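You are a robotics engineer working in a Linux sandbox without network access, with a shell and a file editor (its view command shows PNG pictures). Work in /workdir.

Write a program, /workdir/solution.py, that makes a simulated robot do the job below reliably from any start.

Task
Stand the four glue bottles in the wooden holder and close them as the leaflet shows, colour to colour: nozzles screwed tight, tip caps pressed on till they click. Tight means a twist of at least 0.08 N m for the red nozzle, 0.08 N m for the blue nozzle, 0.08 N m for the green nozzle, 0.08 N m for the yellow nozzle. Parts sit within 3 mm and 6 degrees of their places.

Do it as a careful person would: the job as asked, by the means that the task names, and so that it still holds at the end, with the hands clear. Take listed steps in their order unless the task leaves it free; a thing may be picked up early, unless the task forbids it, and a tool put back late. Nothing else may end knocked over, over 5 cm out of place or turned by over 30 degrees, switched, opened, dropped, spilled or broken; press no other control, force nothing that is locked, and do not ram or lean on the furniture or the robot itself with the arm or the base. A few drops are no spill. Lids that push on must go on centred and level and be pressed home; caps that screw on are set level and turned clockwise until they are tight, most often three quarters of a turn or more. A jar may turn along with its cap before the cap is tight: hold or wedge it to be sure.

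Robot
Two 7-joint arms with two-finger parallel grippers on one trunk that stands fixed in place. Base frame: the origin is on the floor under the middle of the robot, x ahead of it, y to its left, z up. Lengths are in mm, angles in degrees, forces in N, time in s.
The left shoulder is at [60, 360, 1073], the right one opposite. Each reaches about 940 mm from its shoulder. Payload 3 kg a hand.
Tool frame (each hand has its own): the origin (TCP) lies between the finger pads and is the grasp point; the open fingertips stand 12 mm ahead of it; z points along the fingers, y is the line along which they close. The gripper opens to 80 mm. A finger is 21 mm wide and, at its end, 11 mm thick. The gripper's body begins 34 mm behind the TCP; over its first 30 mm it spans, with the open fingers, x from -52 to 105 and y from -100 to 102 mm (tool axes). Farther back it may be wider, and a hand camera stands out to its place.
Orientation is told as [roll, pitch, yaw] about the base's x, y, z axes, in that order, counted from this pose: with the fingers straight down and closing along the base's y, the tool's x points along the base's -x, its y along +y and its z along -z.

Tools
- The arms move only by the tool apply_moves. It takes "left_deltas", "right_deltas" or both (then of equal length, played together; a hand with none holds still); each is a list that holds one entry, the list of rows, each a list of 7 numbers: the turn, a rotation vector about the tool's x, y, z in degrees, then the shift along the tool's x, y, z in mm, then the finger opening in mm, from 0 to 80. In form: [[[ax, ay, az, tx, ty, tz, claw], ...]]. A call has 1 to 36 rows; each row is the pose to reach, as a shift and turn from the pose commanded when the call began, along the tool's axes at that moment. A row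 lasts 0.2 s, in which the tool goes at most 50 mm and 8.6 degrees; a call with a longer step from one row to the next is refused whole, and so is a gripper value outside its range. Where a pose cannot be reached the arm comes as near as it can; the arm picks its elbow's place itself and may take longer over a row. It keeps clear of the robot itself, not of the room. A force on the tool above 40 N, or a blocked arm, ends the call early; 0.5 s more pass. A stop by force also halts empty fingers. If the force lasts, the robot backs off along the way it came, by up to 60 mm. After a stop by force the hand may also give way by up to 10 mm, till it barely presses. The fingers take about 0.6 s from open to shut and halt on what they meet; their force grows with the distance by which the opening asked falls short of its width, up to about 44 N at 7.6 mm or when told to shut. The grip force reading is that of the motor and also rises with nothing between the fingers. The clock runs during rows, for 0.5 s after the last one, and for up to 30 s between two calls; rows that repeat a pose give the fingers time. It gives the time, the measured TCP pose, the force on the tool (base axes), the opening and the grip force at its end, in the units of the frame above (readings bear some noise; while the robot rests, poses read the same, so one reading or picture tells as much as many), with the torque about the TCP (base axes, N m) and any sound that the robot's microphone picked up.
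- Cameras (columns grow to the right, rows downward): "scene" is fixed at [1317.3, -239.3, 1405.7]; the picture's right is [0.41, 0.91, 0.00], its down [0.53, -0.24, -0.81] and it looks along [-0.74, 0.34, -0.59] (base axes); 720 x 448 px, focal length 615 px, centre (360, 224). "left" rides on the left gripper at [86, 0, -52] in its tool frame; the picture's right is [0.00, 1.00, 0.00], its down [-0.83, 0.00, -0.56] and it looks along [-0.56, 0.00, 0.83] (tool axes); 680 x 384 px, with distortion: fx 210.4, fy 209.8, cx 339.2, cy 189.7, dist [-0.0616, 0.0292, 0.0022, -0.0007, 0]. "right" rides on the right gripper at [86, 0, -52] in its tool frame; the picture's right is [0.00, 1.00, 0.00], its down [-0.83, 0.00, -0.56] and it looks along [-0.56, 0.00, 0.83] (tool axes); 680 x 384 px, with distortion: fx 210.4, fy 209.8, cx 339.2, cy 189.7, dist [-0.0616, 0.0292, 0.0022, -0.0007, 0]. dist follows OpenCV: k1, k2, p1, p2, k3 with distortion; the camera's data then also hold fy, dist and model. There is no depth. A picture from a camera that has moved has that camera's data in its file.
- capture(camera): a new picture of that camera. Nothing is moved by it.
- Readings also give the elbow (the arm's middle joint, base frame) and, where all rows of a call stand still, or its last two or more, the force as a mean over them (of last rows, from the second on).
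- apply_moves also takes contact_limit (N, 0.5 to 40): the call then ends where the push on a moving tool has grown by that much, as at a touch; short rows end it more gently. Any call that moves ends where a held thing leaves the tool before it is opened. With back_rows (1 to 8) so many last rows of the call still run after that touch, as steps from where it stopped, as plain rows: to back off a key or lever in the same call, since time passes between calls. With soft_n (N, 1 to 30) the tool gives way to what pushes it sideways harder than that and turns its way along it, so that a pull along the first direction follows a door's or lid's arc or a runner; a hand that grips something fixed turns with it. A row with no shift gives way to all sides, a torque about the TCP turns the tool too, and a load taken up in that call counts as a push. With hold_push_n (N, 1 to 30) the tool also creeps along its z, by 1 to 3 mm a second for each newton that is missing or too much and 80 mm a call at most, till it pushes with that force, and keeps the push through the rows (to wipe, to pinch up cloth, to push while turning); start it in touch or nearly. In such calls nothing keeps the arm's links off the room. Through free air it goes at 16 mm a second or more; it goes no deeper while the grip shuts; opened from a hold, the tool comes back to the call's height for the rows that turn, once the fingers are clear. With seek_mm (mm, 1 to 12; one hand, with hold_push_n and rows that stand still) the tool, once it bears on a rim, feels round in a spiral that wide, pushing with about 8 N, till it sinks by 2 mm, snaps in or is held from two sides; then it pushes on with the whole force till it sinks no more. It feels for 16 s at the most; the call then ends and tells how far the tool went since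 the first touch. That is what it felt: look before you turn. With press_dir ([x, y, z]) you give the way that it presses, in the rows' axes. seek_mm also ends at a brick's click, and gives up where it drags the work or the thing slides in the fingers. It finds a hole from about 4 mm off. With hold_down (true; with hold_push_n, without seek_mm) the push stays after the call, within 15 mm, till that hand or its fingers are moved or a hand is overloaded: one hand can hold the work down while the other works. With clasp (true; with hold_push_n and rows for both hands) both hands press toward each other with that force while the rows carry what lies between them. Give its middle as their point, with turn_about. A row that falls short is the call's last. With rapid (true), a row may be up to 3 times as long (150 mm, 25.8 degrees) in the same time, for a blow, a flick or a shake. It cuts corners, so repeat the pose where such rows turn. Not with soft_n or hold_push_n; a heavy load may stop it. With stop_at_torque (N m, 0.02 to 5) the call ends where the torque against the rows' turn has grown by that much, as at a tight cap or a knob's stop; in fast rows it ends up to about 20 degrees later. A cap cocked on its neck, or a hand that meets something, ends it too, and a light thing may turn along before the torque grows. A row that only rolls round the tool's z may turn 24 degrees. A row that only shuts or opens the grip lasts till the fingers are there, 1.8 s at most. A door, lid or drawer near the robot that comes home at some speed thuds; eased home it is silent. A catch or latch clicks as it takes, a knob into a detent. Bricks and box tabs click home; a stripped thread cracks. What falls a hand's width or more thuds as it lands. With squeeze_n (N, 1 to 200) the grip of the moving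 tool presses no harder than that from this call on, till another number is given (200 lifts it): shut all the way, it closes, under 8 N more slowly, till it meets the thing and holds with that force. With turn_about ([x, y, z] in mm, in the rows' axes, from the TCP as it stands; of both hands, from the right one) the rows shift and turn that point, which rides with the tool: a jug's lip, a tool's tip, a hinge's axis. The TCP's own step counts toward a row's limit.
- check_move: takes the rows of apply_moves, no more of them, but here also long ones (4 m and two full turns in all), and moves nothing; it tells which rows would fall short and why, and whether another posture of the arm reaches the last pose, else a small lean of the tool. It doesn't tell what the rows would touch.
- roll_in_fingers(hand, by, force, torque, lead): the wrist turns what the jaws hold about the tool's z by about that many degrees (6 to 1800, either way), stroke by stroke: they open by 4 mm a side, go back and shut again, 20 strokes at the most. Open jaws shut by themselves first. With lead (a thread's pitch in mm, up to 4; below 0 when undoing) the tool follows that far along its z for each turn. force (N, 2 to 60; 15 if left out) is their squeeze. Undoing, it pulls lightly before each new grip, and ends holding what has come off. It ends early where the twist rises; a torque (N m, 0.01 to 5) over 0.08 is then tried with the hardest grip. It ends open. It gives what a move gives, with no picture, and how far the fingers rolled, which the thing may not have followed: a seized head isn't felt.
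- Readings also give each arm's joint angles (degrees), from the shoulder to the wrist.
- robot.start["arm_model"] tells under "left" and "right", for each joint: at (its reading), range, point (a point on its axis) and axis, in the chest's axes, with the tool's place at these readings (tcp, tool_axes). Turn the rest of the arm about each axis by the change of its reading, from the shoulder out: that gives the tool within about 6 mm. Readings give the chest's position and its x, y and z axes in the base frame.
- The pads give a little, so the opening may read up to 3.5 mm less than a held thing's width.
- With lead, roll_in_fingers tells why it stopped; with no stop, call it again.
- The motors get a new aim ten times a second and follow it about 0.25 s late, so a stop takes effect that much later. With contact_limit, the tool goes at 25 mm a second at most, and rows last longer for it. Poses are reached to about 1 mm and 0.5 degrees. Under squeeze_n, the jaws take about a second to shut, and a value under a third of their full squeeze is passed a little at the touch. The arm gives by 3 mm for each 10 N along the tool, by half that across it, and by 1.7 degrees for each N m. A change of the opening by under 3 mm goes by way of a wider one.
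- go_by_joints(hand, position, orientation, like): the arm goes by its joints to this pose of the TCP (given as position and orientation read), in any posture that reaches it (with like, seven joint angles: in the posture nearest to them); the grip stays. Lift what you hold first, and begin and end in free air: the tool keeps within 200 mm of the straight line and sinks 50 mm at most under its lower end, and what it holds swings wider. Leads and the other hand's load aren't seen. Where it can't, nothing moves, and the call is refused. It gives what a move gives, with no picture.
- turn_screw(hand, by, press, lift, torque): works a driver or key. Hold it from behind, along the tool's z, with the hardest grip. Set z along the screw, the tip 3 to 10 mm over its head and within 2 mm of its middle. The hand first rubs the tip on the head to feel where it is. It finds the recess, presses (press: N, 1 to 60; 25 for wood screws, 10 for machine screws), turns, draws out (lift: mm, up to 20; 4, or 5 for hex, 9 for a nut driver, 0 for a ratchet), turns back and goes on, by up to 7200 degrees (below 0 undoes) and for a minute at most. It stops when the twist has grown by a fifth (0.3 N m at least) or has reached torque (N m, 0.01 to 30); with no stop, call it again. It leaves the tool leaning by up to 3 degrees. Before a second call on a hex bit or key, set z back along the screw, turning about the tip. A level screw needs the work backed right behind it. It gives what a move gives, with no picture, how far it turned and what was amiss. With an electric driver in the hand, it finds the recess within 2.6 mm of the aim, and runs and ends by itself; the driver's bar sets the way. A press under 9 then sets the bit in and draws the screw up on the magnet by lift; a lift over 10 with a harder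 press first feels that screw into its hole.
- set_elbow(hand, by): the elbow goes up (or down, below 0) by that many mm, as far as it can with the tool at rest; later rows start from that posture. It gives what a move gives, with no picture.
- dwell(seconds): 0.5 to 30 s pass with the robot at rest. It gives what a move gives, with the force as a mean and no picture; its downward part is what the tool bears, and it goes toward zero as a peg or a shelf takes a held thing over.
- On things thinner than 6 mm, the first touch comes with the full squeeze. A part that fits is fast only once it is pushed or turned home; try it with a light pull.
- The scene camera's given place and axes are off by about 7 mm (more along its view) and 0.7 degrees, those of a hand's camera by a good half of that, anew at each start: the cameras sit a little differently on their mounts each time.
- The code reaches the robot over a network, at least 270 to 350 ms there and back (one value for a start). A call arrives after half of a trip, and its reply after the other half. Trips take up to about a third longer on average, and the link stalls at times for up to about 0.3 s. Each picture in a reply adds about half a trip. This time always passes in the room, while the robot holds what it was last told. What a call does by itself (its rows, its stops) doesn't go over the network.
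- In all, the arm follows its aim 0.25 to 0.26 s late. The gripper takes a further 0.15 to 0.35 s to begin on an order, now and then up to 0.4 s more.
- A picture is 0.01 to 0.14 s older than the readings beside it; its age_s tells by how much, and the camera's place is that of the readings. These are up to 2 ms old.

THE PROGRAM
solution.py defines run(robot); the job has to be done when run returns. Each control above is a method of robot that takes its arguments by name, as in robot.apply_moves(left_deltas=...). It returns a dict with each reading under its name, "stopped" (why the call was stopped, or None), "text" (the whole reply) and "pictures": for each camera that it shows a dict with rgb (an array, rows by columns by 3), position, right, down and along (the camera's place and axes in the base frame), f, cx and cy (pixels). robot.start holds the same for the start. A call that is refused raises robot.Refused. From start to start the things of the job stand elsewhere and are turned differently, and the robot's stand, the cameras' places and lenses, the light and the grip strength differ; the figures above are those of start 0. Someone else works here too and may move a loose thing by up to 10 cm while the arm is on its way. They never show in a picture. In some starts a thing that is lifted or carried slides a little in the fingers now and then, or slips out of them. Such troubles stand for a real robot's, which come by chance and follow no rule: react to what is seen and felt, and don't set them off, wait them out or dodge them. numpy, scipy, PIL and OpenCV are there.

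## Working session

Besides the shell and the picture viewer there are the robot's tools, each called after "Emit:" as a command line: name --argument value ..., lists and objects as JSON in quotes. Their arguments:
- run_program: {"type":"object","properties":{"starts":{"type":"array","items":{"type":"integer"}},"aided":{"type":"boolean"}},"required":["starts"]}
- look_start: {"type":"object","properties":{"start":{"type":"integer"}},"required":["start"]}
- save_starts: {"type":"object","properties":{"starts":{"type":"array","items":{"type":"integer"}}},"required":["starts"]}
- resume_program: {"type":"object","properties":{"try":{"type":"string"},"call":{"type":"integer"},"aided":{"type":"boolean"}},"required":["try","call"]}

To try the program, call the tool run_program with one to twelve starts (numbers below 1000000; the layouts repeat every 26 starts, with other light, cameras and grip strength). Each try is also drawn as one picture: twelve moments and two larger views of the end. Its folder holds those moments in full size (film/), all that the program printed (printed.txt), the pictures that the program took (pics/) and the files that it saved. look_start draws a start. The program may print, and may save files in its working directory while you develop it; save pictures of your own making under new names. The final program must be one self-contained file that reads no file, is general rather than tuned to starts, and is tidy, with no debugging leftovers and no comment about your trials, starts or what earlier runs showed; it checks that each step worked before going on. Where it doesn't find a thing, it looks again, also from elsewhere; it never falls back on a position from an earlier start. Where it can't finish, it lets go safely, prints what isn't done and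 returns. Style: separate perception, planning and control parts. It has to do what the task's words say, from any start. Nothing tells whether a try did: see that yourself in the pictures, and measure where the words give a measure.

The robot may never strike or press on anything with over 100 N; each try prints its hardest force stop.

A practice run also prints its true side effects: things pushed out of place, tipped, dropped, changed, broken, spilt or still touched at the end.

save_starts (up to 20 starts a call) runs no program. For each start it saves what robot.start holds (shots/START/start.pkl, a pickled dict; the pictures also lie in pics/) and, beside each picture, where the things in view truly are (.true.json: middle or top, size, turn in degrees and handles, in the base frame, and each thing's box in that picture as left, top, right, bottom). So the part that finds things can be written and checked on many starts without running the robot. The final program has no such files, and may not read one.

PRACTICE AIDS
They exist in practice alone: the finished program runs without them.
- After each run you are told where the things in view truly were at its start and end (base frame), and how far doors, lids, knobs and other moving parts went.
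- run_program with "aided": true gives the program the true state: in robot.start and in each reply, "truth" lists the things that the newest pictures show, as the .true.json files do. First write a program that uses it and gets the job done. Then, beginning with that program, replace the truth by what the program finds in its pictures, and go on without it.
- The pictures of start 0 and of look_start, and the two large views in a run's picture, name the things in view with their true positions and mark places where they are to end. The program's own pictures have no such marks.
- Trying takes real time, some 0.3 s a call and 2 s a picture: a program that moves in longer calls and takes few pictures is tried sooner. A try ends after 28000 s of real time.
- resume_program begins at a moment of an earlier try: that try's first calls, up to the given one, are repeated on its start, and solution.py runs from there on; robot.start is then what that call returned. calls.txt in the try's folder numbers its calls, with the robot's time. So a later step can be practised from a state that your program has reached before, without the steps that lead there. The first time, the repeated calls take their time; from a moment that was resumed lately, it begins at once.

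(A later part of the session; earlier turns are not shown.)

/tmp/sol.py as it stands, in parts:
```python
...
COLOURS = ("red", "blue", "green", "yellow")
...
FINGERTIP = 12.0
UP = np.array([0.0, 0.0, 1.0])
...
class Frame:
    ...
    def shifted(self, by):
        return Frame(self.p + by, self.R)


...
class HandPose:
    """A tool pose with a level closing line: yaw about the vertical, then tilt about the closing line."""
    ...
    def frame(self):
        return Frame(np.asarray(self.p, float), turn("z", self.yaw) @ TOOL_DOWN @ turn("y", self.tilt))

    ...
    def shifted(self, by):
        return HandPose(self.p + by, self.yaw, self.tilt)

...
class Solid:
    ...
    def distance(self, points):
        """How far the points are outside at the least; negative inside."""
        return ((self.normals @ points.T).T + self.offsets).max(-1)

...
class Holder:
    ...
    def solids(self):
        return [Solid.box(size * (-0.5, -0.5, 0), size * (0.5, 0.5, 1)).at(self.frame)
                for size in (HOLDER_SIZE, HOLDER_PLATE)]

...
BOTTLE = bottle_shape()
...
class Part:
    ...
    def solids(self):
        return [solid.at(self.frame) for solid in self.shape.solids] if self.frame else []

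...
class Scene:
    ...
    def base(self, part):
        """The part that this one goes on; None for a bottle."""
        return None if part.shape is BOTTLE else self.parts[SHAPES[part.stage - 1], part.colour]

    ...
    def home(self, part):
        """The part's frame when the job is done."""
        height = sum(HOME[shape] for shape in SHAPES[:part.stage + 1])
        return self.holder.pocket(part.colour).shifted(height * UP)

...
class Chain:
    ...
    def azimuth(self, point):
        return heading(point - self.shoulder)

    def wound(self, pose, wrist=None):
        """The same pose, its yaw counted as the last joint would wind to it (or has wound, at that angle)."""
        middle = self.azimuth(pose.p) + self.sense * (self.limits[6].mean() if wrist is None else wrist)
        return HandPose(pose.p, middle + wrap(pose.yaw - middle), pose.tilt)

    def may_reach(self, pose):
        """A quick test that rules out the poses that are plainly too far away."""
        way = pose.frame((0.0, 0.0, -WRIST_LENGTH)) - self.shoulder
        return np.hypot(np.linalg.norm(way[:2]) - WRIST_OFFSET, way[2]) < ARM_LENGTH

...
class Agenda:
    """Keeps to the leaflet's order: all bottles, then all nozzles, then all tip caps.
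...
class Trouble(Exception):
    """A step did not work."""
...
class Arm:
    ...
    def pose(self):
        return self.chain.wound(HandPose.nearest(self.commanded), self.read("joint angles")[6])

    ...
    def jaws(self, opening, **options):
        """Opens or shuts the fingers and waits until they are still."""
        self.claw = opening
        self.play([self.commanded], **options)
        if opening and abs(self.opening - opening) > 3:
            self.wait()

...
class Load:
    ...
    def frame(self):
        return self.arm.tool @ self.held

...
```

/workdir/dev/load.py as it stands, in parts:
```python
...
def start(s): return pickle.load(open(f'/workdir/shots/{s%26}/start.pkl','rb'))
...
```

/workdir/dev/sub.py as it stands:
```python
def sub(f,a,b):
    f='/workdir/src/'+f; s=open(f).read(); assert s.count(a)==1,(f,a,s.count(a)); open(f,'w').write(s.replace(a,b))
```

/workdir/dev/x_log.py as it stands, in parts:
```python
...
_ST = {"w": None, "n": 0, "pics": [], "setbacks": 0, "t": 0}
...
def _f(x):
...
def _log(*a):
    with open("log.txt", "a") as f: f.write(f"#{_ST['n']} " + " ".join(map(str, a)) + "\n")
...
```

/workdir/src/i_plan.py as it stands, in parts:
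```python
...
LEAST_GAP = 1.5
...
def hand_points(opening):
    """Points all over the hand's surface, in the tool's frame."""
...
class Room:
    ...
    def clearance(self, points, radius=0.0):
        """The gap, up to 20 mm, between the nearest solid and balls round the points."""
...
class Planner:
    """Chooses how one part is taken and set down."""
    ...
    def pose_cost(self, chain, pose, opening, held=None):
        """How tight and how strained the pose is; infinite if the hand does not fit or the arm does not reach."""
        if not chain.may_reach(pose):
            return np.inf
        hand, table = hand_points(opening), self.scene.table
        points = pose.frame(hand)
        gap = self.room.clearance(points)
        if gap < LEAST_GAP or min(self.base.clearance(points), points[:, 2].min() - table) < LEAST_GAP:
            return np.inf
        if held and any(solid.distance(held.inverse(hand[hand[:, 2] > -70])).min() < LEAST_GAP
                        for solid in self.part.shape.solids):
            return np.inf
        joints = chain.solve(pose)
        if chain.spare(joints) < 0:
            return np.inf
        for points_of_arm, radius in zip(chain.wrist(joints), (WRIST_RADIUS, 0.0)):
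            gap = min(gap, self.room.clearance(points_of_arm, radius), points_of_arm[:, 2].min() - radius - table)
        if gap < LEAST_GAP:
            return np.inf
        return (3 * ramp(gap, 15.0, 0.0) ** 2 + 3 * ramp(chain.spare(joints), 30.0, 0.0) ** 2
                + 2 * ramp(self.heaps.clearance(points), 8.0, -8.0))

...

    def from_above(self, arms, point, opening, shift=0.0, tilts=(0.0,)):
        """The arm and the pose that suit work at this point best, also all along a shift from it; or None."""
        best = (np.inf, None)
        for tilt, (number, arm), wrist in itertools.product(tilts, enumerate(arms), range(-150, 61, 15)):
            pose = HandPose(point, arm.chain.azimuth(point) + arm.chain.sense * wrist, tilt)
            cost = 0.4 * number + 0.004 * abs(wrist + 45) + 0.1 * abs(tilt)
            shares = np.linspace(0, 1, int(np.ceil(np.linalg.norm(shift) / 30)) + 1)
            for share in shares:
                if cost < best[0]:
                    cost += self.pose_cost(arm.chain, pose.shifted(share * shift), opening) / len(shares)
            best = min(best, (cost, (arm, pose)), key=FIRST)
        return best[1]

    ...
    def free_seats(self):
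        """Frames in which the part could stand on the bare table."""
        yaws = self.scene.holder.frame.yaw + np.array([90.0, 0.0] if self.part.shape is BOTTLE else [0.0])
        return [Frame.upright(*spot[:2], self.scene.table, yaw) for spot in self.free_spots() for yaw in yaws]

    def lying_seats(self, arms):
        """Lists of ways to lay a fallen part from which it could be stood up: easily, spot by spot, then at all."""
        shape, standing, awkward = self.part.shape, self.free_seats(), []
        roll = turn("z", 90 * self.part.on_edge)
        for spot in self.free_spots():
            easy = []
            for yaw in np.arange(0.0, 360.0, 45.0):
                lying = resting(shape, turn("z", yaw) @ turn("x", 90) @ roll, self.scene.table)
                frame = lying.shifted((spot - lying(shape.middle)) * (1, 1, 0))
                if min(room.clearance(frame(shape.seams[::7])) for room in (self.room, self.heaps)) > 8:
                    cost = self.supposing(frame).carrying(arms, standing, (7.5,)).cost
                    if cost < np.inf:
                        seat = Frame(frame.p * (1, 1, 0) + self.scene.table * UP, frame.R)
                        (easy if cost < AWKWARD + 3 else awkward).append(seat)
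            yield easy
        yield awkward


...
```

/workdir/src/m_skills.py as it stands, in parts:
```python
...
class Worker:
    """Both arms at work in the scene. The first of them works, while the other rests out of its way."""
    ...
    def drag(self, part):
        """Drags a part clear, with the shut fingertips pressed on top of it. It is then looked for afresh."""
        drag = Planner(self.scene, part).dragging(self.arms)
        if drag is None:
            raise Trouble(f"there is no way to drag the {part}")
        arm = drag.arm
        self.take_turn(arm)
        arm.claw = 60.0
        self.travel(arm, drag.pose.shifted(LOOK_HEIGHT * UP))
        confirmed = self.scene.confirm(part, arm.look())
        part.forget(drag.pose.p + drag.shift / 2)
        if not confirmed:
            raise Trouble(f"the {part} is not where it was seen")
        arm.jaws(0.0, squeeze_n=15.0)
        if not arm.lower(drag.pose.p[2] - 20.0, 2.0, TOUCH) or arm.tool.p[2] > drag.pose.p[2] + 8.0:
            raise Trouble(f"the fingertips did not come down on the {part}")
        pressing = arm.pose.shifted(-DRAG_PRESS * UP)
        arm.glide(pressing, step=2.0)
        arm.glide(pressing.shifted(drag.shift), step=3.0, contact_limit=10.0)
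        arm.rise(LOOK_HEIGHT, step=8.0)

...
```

```bash
cd /workdir/dev; python3 - <<'E'
from sub import sub
sub('i_plan.py','''        if not chain.may_reach(pose):
            return np.inf
        hand, table = hand_points(opening), self.scene.table
        points = pose.frame(hand)
        gap = self.room.clearance(points)
        if gap < LEAST_GAP or min(self.base.clearance(points), points[:, 2].min() - table) < LEAST_GAP:
            return np.inf
''','''        hand, table = hand_points(opening), self.scene.table
        if pose.p[2] + (hand @ pose.frame.R[2]).min() - table < LEAST_GAP or not chain.may_reach(pose):
            return np.inf
        points = pose.frame(hand)
        gap = self.room.clearance(points)
        if gap < LEAST_GAP or self.base.clearance(points) < LEAST_GAP:
            return np.inf
''')
sub('i_plan.py','''        shape, standing, awkward = self.part.shape, self.free_seats(), []
''','''        shape, awkward = self.part.shape, []
        standing = self.free_seats() if shape is BOTTLE else [self.scene.home(self.part).shifted(6.0 * UP)]
''')
E
timeout 560 python3 r4.py 0 40 2>&1 | cut -c1-200
```

```text
OK   0 nozzle xy[480. 102.] uv[-184.   43.] a97 seat[yn w29 c6] 8s
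OK   1 tip cap xy[693. 235.] uv[-142.  192.] a27 lay[bt w25 c4] seat[bt w16 c4] 18s
OK   3 tip cap xy[639. -73.] uv[ 121. -133.] a85 seat[yt w16 c5] 5s
OK   2 nozzle xy[ 635. -198.] uv[126. -58.] a152 DRAG45t-20 lay[yn w29 c2] seat[yn w29 c4] 60s
OK   4 nozzle xy[ 894. -172.] uv[190.  53.] a-131 ASIDE-stand[yb w30 c2] ASIDE-lay[gn w29 c7] seat[gn w29 c4] 54s
OK   5 tip cap xy[620. 248.] uv[ 6. 86.] a-69 lay[gt w16 c5] seat[gt w16 c4] 17s
OK   6 nozzle xy[413. 209.] uv[-52. 100.] a124 DRAG60t20 seat[bn w29 c4] 20s
OK   8 nozzle xy[541.  -7.] uv[ -73. -166.] a-5 seat[gn w29 c4] 4s
OK   7 tip cap xy[587. 137.] uv[110.  76.] a-37 lay[yt w25 c5] seat[yt w16 c4] 18s
OK   9 tip cap xy[660. 223.] uv[ 41. 164.] a103 seat[bt w16 c4] 2s
OK   10 nozzle xy[ 722. -117.] uv[131.  64.] a120 DRAG60t-20 lay[yn w29 c3] seat[yn w29 c6] 58s
OK   12 nozzle xy[543.  -5.] uv[-124.  -69.] a-19 lay[gn w34 c7] seat[gn w29 c3] 18s
OK   13 tip cap xy[695. 145.] uv[124.  82.] a-52 lay[yt w25 c5] seat[yt w16 c4] 14s
OK   14 nozzle xy[702. 233.] uv[ 81. 178.] a130 lay[rn w34 c5] seat[rn w29 c4] 17s
FAIL 15 tip cap xy[456. 216.] uv[-62.  55.] a-66 NONE[yt] 20s
OK   16 nozzle xy[506. 161.] uv[-162.   96.] a155 seat[gn w29 c4] 4s
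OK   17 tip cap xy[589. 160.] uv[23. 99.] a58 seat[gt w16 c4] 2s
FAIL 11 tip cap xy[656.  11.] uv[ 41. -52.] a180 NONE[rt] 147s
OK   18 nozzle xy[477. 107.] uv[-88. -56.] a-102 DRAG45t48 seat[yn w29 c3] 20s
OK   20 nozzle xy[314. -63.] uv[-151. -124.] a166 seat[yn w29 c3] 4s
FAIL 19 tip cap xy[427. 102.] uv[-90. -57.] a-27 NONE[gt] 54s
OK   22 nozzle xy[408.  15.] uv[-165. -145.] a72 seat[yn w29 c5] 4s
FAIL 21 tip cap xy[754. -90.] uv[84. 56.] a-97 NONE[bt] 73s
OK   23 tip cap xy[317. 172.] uv[-149.   58.] a-129 lay[rt w25 c7] seat[rt w16 c5] 45s
OK   24 nozzle xy[645.  -6.] uv[  30. -121.] a146 lay[bn w29 c4] seat[bn w29 c5] 23s
OK   25 tip cap xy[512. -40.] uv[-113.  -99.] a0 lay[gt w25 c5] seat[gt w16 c4] 16s
OK   26 nozzle xy[491. -95.] uv[-173. -154.] a84 seat[yn w29 c6] 9s
OK   27 tip cap xy[616. 171.] uv[-152.   92.] a158 seat[rt w16 c4] 2s
OK   29 tip cap xy[526. -22.] uv[  8. -82.] a-178 lay[yt w25 c5] seat[yt w16 c4] 17s
OK   30 nozzle xy[511. -55.] uv[-163. -135.] a-161 seat[rn w29 c4] 7s
OK   31 tip cap xy[683. 278.] uv[ 69. 116.] a24 seat[gt w16 c6] 2s
OK   32 nozzle xy[416.  18.] uv[-49. -92.] a-154 lay[yn w34 c5] seat[yn w29 c3] 17s
OK   28 nozzle xy[ 703. -102.] uv[106.  59.] a4 ASIDE-stand[yb w30 c2] ASIDE-lay[gn w34 c7] seat[gn w29 c6] 56s
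OK   34 nozzle xy[510.  15.] uv[-103. -144.] a-46 seat[rn w29 c3] 5s
OK   33 tip cap xy[640. -20.] uv[163. -81.] a-155 lay[yt w25 c5] seat[yt w16 c4] 16s
OK   35 tip cap xy[ 793. -133.] uv[ 174. -191.] a165 seat[rt w16 c5] 3s
OK   37 tip cap xy[443. 215.] uv[-172.  152.] a-122 seat[rt w16 c6] 4s
OK   38 nozzle xy[755. -78.] uv[  88. -142.] a90 seat[rn w29 c5] 5s
OK   39 tip cap xy[425. 152.] uv[-146.   89.] a-166 seat[yt w16 c5] 1s
OK   36 nozzle xy[ 622. -255.] uv[ 158. -105.] a-172 lay[bn w29 c2] seat[bn w29 c4] 18s
```

```bash
cd /workdir/dev; python3 - <<'E'
from sub import sub
sub('i_plan.py','''    def from_above(self, arms, point, opening, shift=0.0, tilts=(0.0,)):
        """The arm and the pose that suit work at this point best, also all along a shift from it; or None."""
        best = (np.inf, None)
        for tilt, (number, arm), wrist in itertools.product(tilts, enumerate(arms), range(-150, 61, 15)):
            pose = HandPose(point, arm.chain.azimuth(point) + arm.chain.sense * wrist, tilt)
''','''    def from_above(self, arms, point, opening, shift=0.0, tilts=(0.0,)):
        """The best arm and pose for work with the TCP at this point, also all along a shift from it; or None.

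        A tilt turns the hand about its fingertips.
        """
        best = (np.inf, None)
        for tilt, (number, arm), wrist in itertools.product(tilts, enumerate(arms), range(-150, 61, 15)):
            pose = HandPose(point, arm.chain.azimuth(point) + arm.chain.sense * wrist, tilt)
            pose = pose.shifted(-FINGERTIP * (UP + pose.frame.R[:, 2]))
''')
sub('m_skills.py','drag.pose.p[2] + 8.0','drag.pose.p[2] + 10.0')
E
timeout 560 python3 r4.py 15,11,19,21,2,6,10,18 2>&1 | cut -c1-200
cat > x_fling.py <<'E'

# ---- dev only: drop one nozzle and one cap from a tilted hand near the holder; skip the other colours
_MAX_SETBACKS = 10
_travel = Worker.travel
_dropped = []
def _travel2(self, arm, goal):
    if "rng" not in _ST: _ST["rng"] = np.random.default_rng(int(arm.robot.start["pictures"]["left"]["rgb"].sum() % 100000))
    rng = _ST["rng"]
    if self.load and self.load.part.shape is not BOTTLE and self.load.part not in _dropped:
        _dropped.append(self.load.part); S = self.scene; H = S.holder.frame
        for _ in range(300):
            spot = H((rng.uniform(-140, 140), rng.choice([-1, 1]) * rng.uniform(60, 100), rng.uniform(60, 110)))
            pose = arm.chain.wound(HandPose(spot, rng.uniform(0, 360), arm.pose.tilt + rng.choice([-1, 1]) * rng.uniform(50, 70)))
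            if abs(pose.tilt) < 75 and Planner(S, self.load.part).pose_cost(arm.chain, pose, 50.0) < 3 and min(s.distance(spot * (1, 1, 0) + 745 * UP) for s in S.solids()) > 15: break
        _travel(self, arm, pose)
        _log("DROP", self.load.part, _f(self.load.frame))
        arm.jaws(min(self.load.grasp.width + 6, 80)); arm.jaws(0.0, squeeze_n=30)
        raise Trouble("dropped on purpose")
    _travel(self, arm, goal)
Worker.travel = _travel2
_next = Agenda.next_step
def _next2(self):
    if "chosen" not in _ST:
        _ST["chosen"] = COLOURS[int(self.arms[0].robot.start["pictures"]["left"]["rgb"].sum() % 4)]
        for p in self.scene.parts.values():
            if p.shape is not BOTTLE and p.colour != _ST["chosen"]: p.setbacks = 99
    return _next(self)
Agenda.next_step = _next2
E
cd ..; dev/build.sh dev/x_log.py dev/x_fling.py
```

```text
OK   11 tip cap xy[656.  11.] uv[ 41. -52.] a180 DRAG90t-35 lay[rt w16 c1] seat[rt w16 c5] 60s
OK   15 tip cap xy[456. 216.] uv[-62.  55.] a-66 DRAG30t-20 lay[yt w16 c3] seat[yt w16 c6] 63s
OK   19 tip cap xy[427. 102.] uv[-90. -57.] a-27 DRAG90t35 seat[gt w16 c4] 20s
FAIL 21 tip cap xy[754. -90.] uv[84. 56.] a-97 NONE[bt] 71s
OK   2 nozzle xy[ 635. -198.] uv[126. -58.] a152 DRAG45t-20 lay[yn w29 c2] seat[yn w29 c4] 54s
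OK   6 nozzle xy[413. 209.] uv[-52. 100.] a124 DRAG60t20 seat[bn w29 c4] 20s
OK   18 nozzle xy[477. 107.] uv[-88. -56.] a-102 DRAG45t-20 seat[yn w29 c3] 17s
OK   10 nozzle xy[ 722. -117.] uv[131.  64.] a120 DRAG60t-20 lay[yn w29 c3] seat[yn w29 c6] 60s
```

Emit:
run_program --starts '[3,5,8,10,12,15,19,23]' --aided true

```text
start 3: the program ran to its end; ended at 1324 s after 630 calls; force stops 0; side effects: refill green nozzle on the floor; picture: runs/031_start3/film.png
truly, at the start (base frame, mm): red-labelled glue bottle middle [594.0, 188.0, 793.0], turned 7.0 degrees; blue-labelled glue bottle middle [394.0, 197.0, 793.0], turned 136.0 degrees; green-labelled glue bottle middle [693.0, 157.0, 793.0], turned 67.0 degrees; yellow-labelled glue bottle middle [613.0, 252.0, 793.0], turned -174.0 degrees; red nozzle middle [464.0, 214.0, 757.0], turned -158.0 degrees; red tip cap middle [400.0, -109.0, 752.0], turned -138.0 degrees; blue nozzle middle [523.0, 171.0, 757.0], turned -81.0 degrees; blue tip cap middle [439.0, -33.0, 752.0], turned 134.0 degrees; green nozzle middle [335.0, 263.0, 757.0], turned -108.0 degrees; green tip cap middle [580.0, -39.0, 752.0], turned -104.0 degrees; yellow nozzle middle [465.0, 139.0, 757.0], turned -126.0 degrees; yellow tip cap middle [525.0, -30.0, 752.0], turned -8.0 degrees; glue bottle leaflet middle [535.0, 404.0, 873.0], turned -2.0 degrees; white pouch bundle middle [785.0, -55.0, 748.0], turned 3.0 degrees; yellow pouch bundle middle [785.0, 80.0, 748.0], turned -4.0 degrees; pink pouch bundle middle [785.0, 215.0, 748.0], turned 2.0 degrees
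truly, at the end (base frame, mm): red-labelled glue bottle middle [419.0, 60.0, 801.0], turned -91.0 degrees; blue-labelled glue bottle middle [483.0, 60.0, 801.0], turned 90.0 degrees; green-labelled glue bottle middle [547.0, 61.0, 801.0], turned 90.0 degrees; yellow-labelled glue bottle middle [610.0, 59.0, 801.0], turned -90.0 degrees; red nozzle middle [464.0, 214.0, 757.0], turned -158.0 degrees; red tip cap middle [400.0, -109.0, 752.0], turned -138.0 degrees; blue nozzle middle [523.0, 171.0, 757.0], turned -81.0 degrees; blue tip cap middle [439.0, -33.0, 752.0], turned 134.0 degrees; green tip cap middle [580.0, -39.0, 752.0], turned -104.0 degrees; yellow nozzle middle [465.0, 139.0, 757.0], turned -126.0 degrees; yellow tip cap middle [525.0, -29.0, 752.0], turned -8.0 degrees
Setback: the yellow bottle has slid out of its grasp.
Setback: dropped on purpose.
Setback: the green nozzle is nowhere to be seen.
Setback: the green nozzle is not where it was seen.
Setback: the green nozzle is nowhere to be seen.
Setback: the green nozzle is nowhere to be seen.
Not done: red nozzle, blue nozzle, green nozzle, yellow nozzle, red tip cap, blue tip cap, green tip cap, yellow tip cap.

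start 5: the program ran to its end; ended at 583 s after 240 calls; force stops 0; side effects: none; picture: runs/031_start5/film.png
truly, at the start (base frame, mm): red-labelled glue bottle middle [772.0, 41.0, 793.0], turned 129.0 degrees; blue-labelled glue bottle middle [562.0, 15.0, 793.0], turned -60.0 degrees; green-labelled glue bottle middle [682.0, 306.0, 793.0], turned -20.0 degrees; yellow-labelled glue bottle middle [601.0, 305.0, 793.0], turned 36.0 degrees; red nozzle middle [530.0, 240.0, 757.0], turned -47.0 degrees; red tip cap middle [766.0, 325.0, 752.0], turned 14.0 degrees; blue nozzle middle [796.0, 253.0, 757.0], turned -51.0 degrees; blue tip cap middle [687.0, 50.0, 752.0], turned -155.0 degrees; green nozzle middle [542.0, 83.0, 757.0], turned 89.0 degrees; green tip cap middle [443.0, 236.0, 752.0], turned -151.0 degrees; yellow nozzle middle [660.0, -28.0, 757.0], turned -164.0 degrees; yellow tip cap middle [715.0, -28.0, 752.0], turned -112.0 degrees; glue bottle leaflet middle [656.0, 500.0, 873.0], turned 2.0 degrees
truly, at the end (base frame, mm): red-labelled glue bottle middle [519.0, 159.0, 801.0], turned 90.0 degrees; blue-labelled glue bottle middle [582.0, 161.0, 801.0], turned -89.0 degrees; green-labelled glue bottle middle [648.0, 160.0, 801.0], turned 89.0 degrees; yellow-labelled glue bottle middle [711.0, 160.0, 801.0], turned -90.0 degrees; red nozzle middle [530.0, 240.0, 757.0], turned -47.0 degrees; red tip cap middle [766.0, 325.0, 752.0], turned 14.0 degrees; blue nozzle middle [796.0, 253.0, 757.0], turned -51.0 degrees; blue tip cap middle [687.0, 50.0, 752.0], turned -155.0 degrees; green nozzle middle [542.0, 83.0, 757.0], turned 89.0 degrees; green tip cap middle [443.0, 236.0, 752.0], turned -151.0 degrees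; yellow nozzle middle [711.0, 160.0, 861.0], turned -130.0 degrees; yellow tip cap middle [711.0, 160.0, 871.0], turned 52.0 degrees
Setback: dropped on purpose.
Setback: dropped on purpose.
Not done: red nozzle, blue nozzle, green nozzle, red tip cap, blue tip cap, green tip cap.

start 8: the program ran to its end; ended at 763 s after 290 calls; force stops 0; side effects: none; picture: runs/031_start8/film.png
truly, at the start (base frame, mm): red-labelled glue bottle middle [705.0, 28.0, 793.0], turned -70.0 degrees; blue-labelled glue bottle middle [423.0, 251.0, 793.0], turned 122.0 degrees; green-labelled glue bottle middle [669.0, 246.0, 793.0], turned -162.0 degrees; yellow-labelled glue bottle middle [687.0, 368.0, 793.0], turned 62.0 degrees; red nozzle middle [420.0, 366.0, 757.0], turned 59.0 degrees; red tip cap middle [628.0, 30.0, 752.0], turned -151.0 degrees; blue nozzle middle [793.0, 241.0, 757.0], turned -149.0 degrees; blue tip cap middle [788.0, 82.0, 752.0], turned 52.0 degrees; green nozzle middle [588.0, 360.0, 757.0], turned 55.0 degrees; green tip cap middle [483.0, 32.0, 752.0], turned 113.0 degrees; yellow nozzle middle [814.0, 145.0, 757.0], turned -109.0 degrees; yellow tip cap middle [406.0, 150.0, 752.0], turned 18.0 degrees; glue bottle leaflet middle [637.0, 524.0, 873.0], turned -2.0 degrees
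truly, at the end (base frame, mm): red-labelled glue bottle middle [519.0, 160.0, 801.0], turned -90.0 degrees; blue-labelled glue bottle middle [584.0, 161.0, 801.0], turned 90.0 degrees; green-labelled glue bottle middle [648.0, 161.0, 801.0], turned 90.0 degrees; yellow-labelled glue bottle middle [711.0, 160.0, 801.0], turned 90.0 degrees; red nozzle middle [420.0, 366.0, 757.0], turned 59.0 degrees; red tip cap middle [628.0, 30.0, 752.0], turned -151.0 degrees; blue nozzle middle [793.0, 241.0, 757.0], turned -149.0 degrees; blue tip cap middle [788.0, 82.0, 752.0], turned 52.0 degrees; green nozzle middle [648.0, 161.0, 861.0], turned 21.0 degrees; green tip cap middle [648.0, 161.0, 871.0], turned -97.0 degrees; yellow nozzle middle [814.0, 145.0, 757.0], turned -109.0 degrees; yellow tip cap middle [406.0, 150.0, 752.0], turned 18.0 degrees
Setback: dropped on purpose.
Setback: dropped on purpose.
Not done: red nozzle, blue nozzle, yellow nozzle, red tip cap, blue tip cap, yellow tip cap.

start 10: the program ran to its end; ended at 783 s after 334 calls; force stops 0; side effects: none; picture: runs/031_start10/film.png
truly, at the start (base frame, mm): red-labelled glue bottle middle [720.0, -48.0, 793.0], turned -36.0 degrees; blue-labelled glue bottle middle [573.0, 133.0, 793.0], turned 116.0 degrees; green-labelled glue bottle middle [808.0, -94.0, 793.0], turned -113.0 degrees; yellow-labelled glue bottle middle [685.0, 78.0, 793.0], turned -48.0 degrees; red nozzle middle [361.0, -117.0, 757.0], turned 176.0 degrees; red tip cap middle [561.0, -214.0, 752.0], turned 24.0 degrees; blue nozzle middle [633.0, -267.0, 757.0], turned 64.0 degrees; blue tip cap middle [630.0, 30.0, 752.0], turned 132.0 degrees; green nozzle middle [489.0, 103.0, 757.0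], turned 67.0 degrees; green tip cap middle [363.0, -47.0, 752.0], turned 70.0 degrees; yellow nozzle middle [483.0, -192.0, 757.0], turned -28.0 degrees; yellow tip cap middle [490.0, -135.0, 752.0], turned 15.0 degrees; glue bottle leaflet middle [863.0, 150.0, 873.0], turned -48.0 degrees; white pouch bundle middle [693.0, -346.0, 748.0], turned -42.0 degrees; yellow pouch bundle middle [788.0, -251.0, 748.0], turned -49.0 degrees
truly, at the end (base frame, mm): red-labelled glue bottle middle [516.0, -6.0, 801.0], turned -136.0 degrees; blue-labelled glue bottle middle [561.0, -51.0, 801.0], turned 45.0 degrees; green-labelled glue bottle middle [605.0, -96.0, 801.0], turned -135.0 degrees; yellow-labelled glue bottle middle [651.0, -142.0, 801.0], turned -135.0 degrees; red nozzle middle [362.0, -123.0, 757.0], turned 161.0 degrees; red tip cap middle [561.0, -214.0, 752.0], turned 24.0 degrees; blue nozzle middle [633.0, -267.0, 757.0], turned 64.0 degrees; blue tip cap middle [630.0, 30.0, 752.0], turned 132.0 degrees; green nozzle middle [605.0, -96.0, 861.0], turned 62.0 degrees; green tip cap middle [605.0, -96.0, 871.0], turned -53.0 degrees; yellow nozzle middle [481.0, -197.0, 757.0], turned -31.0 degrees; yellow tip cap middle [490.0, -135.0, 752.0], turned 15.0 degrees
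Setback: the yellow bottle has slid out of its grasp.
Setback: dropped on purpose.
Setback: dropped on purpose.
Setback: the hand met something over the green tip cap.
Setback: the seat of the green tip cap is not as expected.
Not done: red nozzle, blue nozzle, yellow nozzle, red tip cap, blue tip cap, yellow tip cap.

start 12: the program ran to its end; ended at 640 s after 274 calls; force stops 0; side effects: none; picture: runs/031_start12/film.png
truly, at the start (base frame, mm): red-labelled glue bottle middle [845.0, 259.0, 793.0], turned 49.0 degrees; blue-labelled glue bottle middle [505.0, 196.0, 793.0], turned 33.0 degrees; green-labelled glue bottle middle [686.0, 263.0, 793.0], turned -37.0 degrees; yellow-labelled glue bottle middle [829.0, 177.0, 793.0], turned 100.0 degrees; red nozzle middle [833.0, -37.0, 757.0], turned -10.0 degrees; red tip cap middle [723.0, 150.0, 752.0], turned 102.0 degrees; blue nozzle middle [561.0, -125.0, 757.0], turned 122.0 degrees; blue tip cap middle [618.0, -115.0, 752.0], turned 141.0 degrees; green nozzle middle [536.0, -70.0, 757.0], turned -23.0 degrees; green tip cap middle [681.0, -116.0, 752.0], turned 92.0 degrees; yellow nozzle middle [616.0, 264.0, 757.0], turned 39.0 degrees; yellow tip cap middle [742.0, -107.0, 752.0], turned 25.0 degrees; glue bottle leaflet middle [740.0, 417.0, 873.0], turned 0.0 degrees
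truly, at the end (base frame, mm): red-labelled glue bottle middle [569.0, 60.0, 801.0], turned 90.0 degrees; blue-labelled glue bottle middle [633.0, 59.0, 801.0], turned 90.0 degrees; green-labelled glue bottle middle [696.0, 60.0, 801.0], turned -90.0 degrees; yellow-labelled glue bottle middle [761.0, 60.0, 801.0], turned 90.0 degrees; red nozzle middle [569.0, 60.0, 861.0], turned 134.0 degrees; red tip cap middle [569.0, 60.0, 871.0], turned -158.0 degrees; blue nozzle middle [561.0, -125.0, 757.0], turned 122.0 degrees; blue tip cap middle [618.0, -115.0, 752.0], turned 141.0 degrees; green nozzle middle [536.0, -70.0, 757.0], turned -23.0 degrees; green tip cap middle [681.0, -116.0, 752.0], turned 92.0 degrees; yellow nozzle middle [616.0, 264.0, 757.0], turned 39.0 degrees; yellow tip cap middle [745.0, -108.0, 752.0], turned 25.0 degrees
Setback: the right hand did not arrive (stopped in row 5 (right hand): the held thing left the tool; the commanded pose is now the measured one).
Setback: dropped on purpose.
Setback: dropped on purpose.
Not done: blue nozzle, green nozzle, yellow nozzle, blue tip cap, green tip cap, yellow tip cap.

start 15: the program ran to its end; ended at 660 s after 270 calls; force stops 0; side effects: none; picture: runs/031_start15/film.png
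truly, at the start (base frame, mm): red-labelled glue bottle middle [480.0, 363.0, 793.0], turned 131.0 degrees; blue-labelled glue bottle middle [419.0, 280.0, 793.0], turned 163.0 degrees; green-labelled glue bottle middle [533.0, 271.0, 793.0], turned -177.0 degrees; yellow-labelled glue bottle middle [361.0, -7.0, 793.0], turned -61.0 degrees; red nozzle middle [718.0, 342.0, 757.0], turned 46.0 degrees; red tip cap middle [714.0, 80.0, 752.0], turned 133.0 degrees; blue nozzle middle [581.0, 35.0, 757.0], turned -160.0 degrees; blue tip cap middle [360.0, 63.0, 752.0], turned 75.0 degrees; green nozzle middle [506.0, 31.0, 757.0], turned 108.0 degrees; green tip cap middle [650.0, 293.0, 752.0], turned -1.0 degrees; yellow nozzle middle [341.0, 270.0, 757.0], turned 66.0 degrees; yellow tip cap middle [338.0, 110.0, 752.0], turned -132.0 degrees; glue bottle leaflet middle [508.0, 519.0, 873.0], turned 3.0 degrees; pink pouch bundle middle [785.0, 315.0, 748.0], turned 2.0 degrees
truly, at the end (base frame, mm): red-labelled glue bottle middle [419.0, 159.0, 801.0], turned 91.0 degrees; blue-labelled glue bottle middle [483.0, 161.0, 801.0], turned 90.0 degrees; green-labelled glue bottle middle [547.0, 160.0, 801.0], turned -90.0 degrees; yellow-labelled glue bottle middle [611.0, 160.0, 801.0], turned -90.0 degrees; red nozzle middle [718.0, 342.0, 757.0], turned 46.0 degrees; red tip cap middle [714.0, 80.0, 752.0], turned 133.0 degrees; blue nozzle middle [576.0, 33.0, 757.0], turned -160.0 degrees; blue tip cap middle [360.0, 63.0, 752.0], turned 75.0 degrees; green nozzle middle [506.0, 31.0, 757.0], turned 108.0 degrees; green tip cap middle [650.0, 293.0, 752.0], turned -1.0 degrees; yellow nozzle middle [611.0, 160.0, 861.0], turned -169.0 degrees; yellow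 tip cap middle [611.0, 160.0, 871.0], turned -131.0 degrees
Setback: dropped on purpose.
Setback: dropped on purpose.
Setback: the yellow tip cap is not properly between the fingers.
Not done: red nozzle, blue nozzle, green nozzle, red tip cap, blue tip cap, green tip cap.

start 19: the program ran to its end; ended at 1321 s after 524 calls; force stops 0; side effects: none; picture: runs/031_start19/film.png
truly, at the start (base frame, mm): red-labelled glue bottle middle [620.0, 265.0, 793.0], turned 51.0 degrees; blue-labelled glue bottle middle [399.0, 288.0, 793.0], turned 72.0 degrees; green-labelled glue bottle middle [483.0, 69.0, 793.0], turned -164.0 degrees; yellow-labelled glue bottle middle [613.0, 349.0, 793.0], turned 64.0 degrees; red nozzle middle [689.0, 8.0, 757.0], turned -158.0 degrees; red tip cap middle [720.0, 74.0, 752.0], turned -50.0 degrees; blue nozzle middle [697.0, 222.0, 757.0], turned -51.0 degrees; blue tip cap middle [523.0, 284.0, 752.0], turned 10.0 degrees; green nozzle middle [388.0, 8.0, 757.0], turned 35.0 degrees; green tip cap middle [535.0, 9.0, 752.0], turned 85.0 degrees; yellow nozzle middle [336.0, 78.0, 757.0], turned -44.0 degrees; yellow tip cap middle [454.0, 245.0, 752.0], turned 59.0 degrees; glue bottle leaflet middle [527.0, 518.0, 873.0], turned -1.0 degrees; pink pouch bundle middle [785.0, 315.0, 748.0], turned 2.0 degrees; white pouch bundle middle [785.0, 45.0, 748.0], turned 3.0 degrees
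truly, at the end (base frame, mm): red-labelled glue bottle middle [419.0, 160.0, 801.0], turned 90.0 degrees; blue-labelled glue bottle middle [484.0, 160.0, 801.0], turned 90.0 degrees; green-labelled glue bottle middle [548.0, 161.0, 801.0], turned -90.0 degrees; yellow-labelled glue bottle middle [611.0, 160.0, 801.0], turned 90.0 degrees; red nozzle middle [689.0, 8.0, 757.0], turned -158.0 degrees; red tip cap middle [720.0, 74.0, 752.0], turned -50.0 degrees; blue nozzle middle [484.0, 160.0, 861.0], turned 168.0 degrees; blue tip cap middle [484.0, 160.0, 871.0], turned -2.0 degrees; green nozzle middle [387.0, 11.0, 757.0], turned 35.0 degrees; green tip cap middle [535.0, 9.0, 752.0], turned 85.0 degrees; yellow nozzle middle [336.0, 78.0, 757.0], turned -44.0 degrees; yellow tip cap middle [470.0, 244.0, 752.0], turned 66.0 degrees
Setback: dropped on purpose.
Setback: there is no way to grasp the blue nozzle.
Setback: the hand met something over the blue nozzle.
Setback: the hand met something over the blue nozzle.
Setback: the hand met something over the blue nozzle.
Setback: the blue nozzle cannot be set down as it is held.
Setback: the hand met something over the blue nozzle.
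Setback: dropped on purpose.
Not done: red nozzle, green nozzle, yellow nozzle, red tip cap, green tip cap, yellow tip cap.

start 23: the program ran to its end; ended at 702 s after 276 calls; force stops 0; side effects: none; picture: runs/031_start23/film.png
truly, at the start (base frame, mm): red-labelled glue bottle middle [599.0, 249.0, 793.0], turned -99.0 degrees; blue-labelled glue bottle middle [392.0, 186.0, 793.0], turned -103.0 degrees; green-labelled glue bottle middle [645.0, 131.0, 793.0], turned 27.0 degrees; yellow-labelled glue bottle middle [283.0, 142.0, 793.0], turned 40.0 degrees; red nozzle middle [370.0, 16.0, 757.0], turned -62.0 degrees; red tip cap middle [475.0, 25.0, 752.0], turned -22.0 degrees; blue nozzle middle [661.0, -31.0, 757.0], turned -121.0 degrees; blue tip cap middle [354.0, 245.0, 752.0], turned -141.0 degrees; green nozzle middle [499.0, 194.0, 757.0], turned -112.0 degrees; green tip cap middle [554.0, 212.0, 752.0], turned -165.0 degrees; yellow nozzle middle [579.0, 12.0, 757.0], turned 87.0 degrees; yellow tip cap middle [323.0, 1.0, 752.0], turned -22.0 degrees; glue bottle leaflet middle [462.0, 457.0, 873.0], turned -3.0 degrees; white pouch bundle middle [735.0, -5.0, 748.0], turned 3.0 degrees; pink pouch bundle middle [735.0, 265.0, 748.0], turned 2.0 degrees; yellow pouch bundle middle [735.0, 130.0, 748.0], turned -4.0 degrees
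truly, at the end (base frame, mm): red-labelled glue bottle middle [368.0, 109.0, 801.0], turned -90.0 degrees; blue-labelled glue bottle middle [434.0, 110.0, 801.0], turned -90.0 degrees; green-labelled glue bottle middle [497.0, 110.0, 801.0], turned 90.0 degrees; yellow-labelled glue bottle middle [561.0, 111.0, 801.0], turned 90.0 degrees; red nozzle middle [370.0, 16.0, 757.0], turned -62.0 degrees; red tip cap middle [475.0, 25.0, 752.0], turned -22.0 degrees; blue nozzle middle [434.0, 110.0, 861.0], turned 130.0 degrees; blue tip cap middle [434.0, 110.0, 871.0], turned 8.0 degrees; green nozzle middle [499.0, 194.0, 757.0], turned -112.0 degrees; green tip cap middle [554.0, 212.0, 752.0], turned -165.0 degrees; yellow nozzle middle [579.0, 12.0, 757.0], turned 87.0 degrees; yellow tip cap middle [323.0, 1.0, 752.0], turned -22.0 degrees
Setback: dropped on purpose.
Setback: dropped on purpose.
Setback: the right hand did not arrive (out of reach).
Not done: red nozzle, green nozzle, yellow nozzle, red tip cap, green tip cap, yellow tip cap.
```

```bash
cd /workdir; ls; ls src dev; wc -l src/*; cat dev/build.sh
```

```text
dev
pics
runs
shots
solution.py
src
start0
dev:
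b_board.py
b_find.py
b_hand.py
b_hand2.py
ba.py
brief.sh
build.sh
cam.py
col.py
hfit.py
lib0.py
load.py
m1.py
m2.py
mem.py
mont.py
mount.py
p1.py
p10.py
p11.py
p12.py
p13.py
p14.py
p15.py
p16.py
p17.py
p18.py
p19.py
p2.py
p20.py
p21.py
p22.py
p3.py
p4.py
p5.py
p6.py
p7.py
p8.py
p9.py
probe_down.py
q1.py
q2.py
q3.py
q4.py
q5.py
q6.py
q7.py
q8.py
r1.py
r2.py
r3.py
r4.py
r5.py
replay.py
show.sh
stat.py
stat2.py
sub.py
t1.py
x_drag.py
x_drop.py
x_fling.py
x_hand.py
x_log.py
x_model.py
x_only_survey.py
x_probe.py
x_probe2.py
x_reach.py
x_small.py
x_survey.py

src:
a_base.py
b_view.py
c_edges.py
d_holder.py
e_shapes.py
f_search.py
g_room.py
h_kin.py
i_plan.py
j_agenda.py
k_arm.py
m_skills.py
z_job.py
   176 src/a_base.py
   136 src/b_view.py
   118 src/c_edges.py
   132 src/d_holder.py
   150 src/e_shapes.py
    78 src/f_search.py
   262 src/g_room.py
   113 src/h_kin.py
   370 src/i_plan.py
    91 src/j_agenda.py
   149 src/k_arm.py
   412 src/m_skills.py
    35 src/z_job.py
  2222 total
#!/bin/bash
cd /workdir; cat src/*.py "$@" > solution.py; python3 -c "import ast;ast.parse(open('/workdir/solution.py').read())"
```

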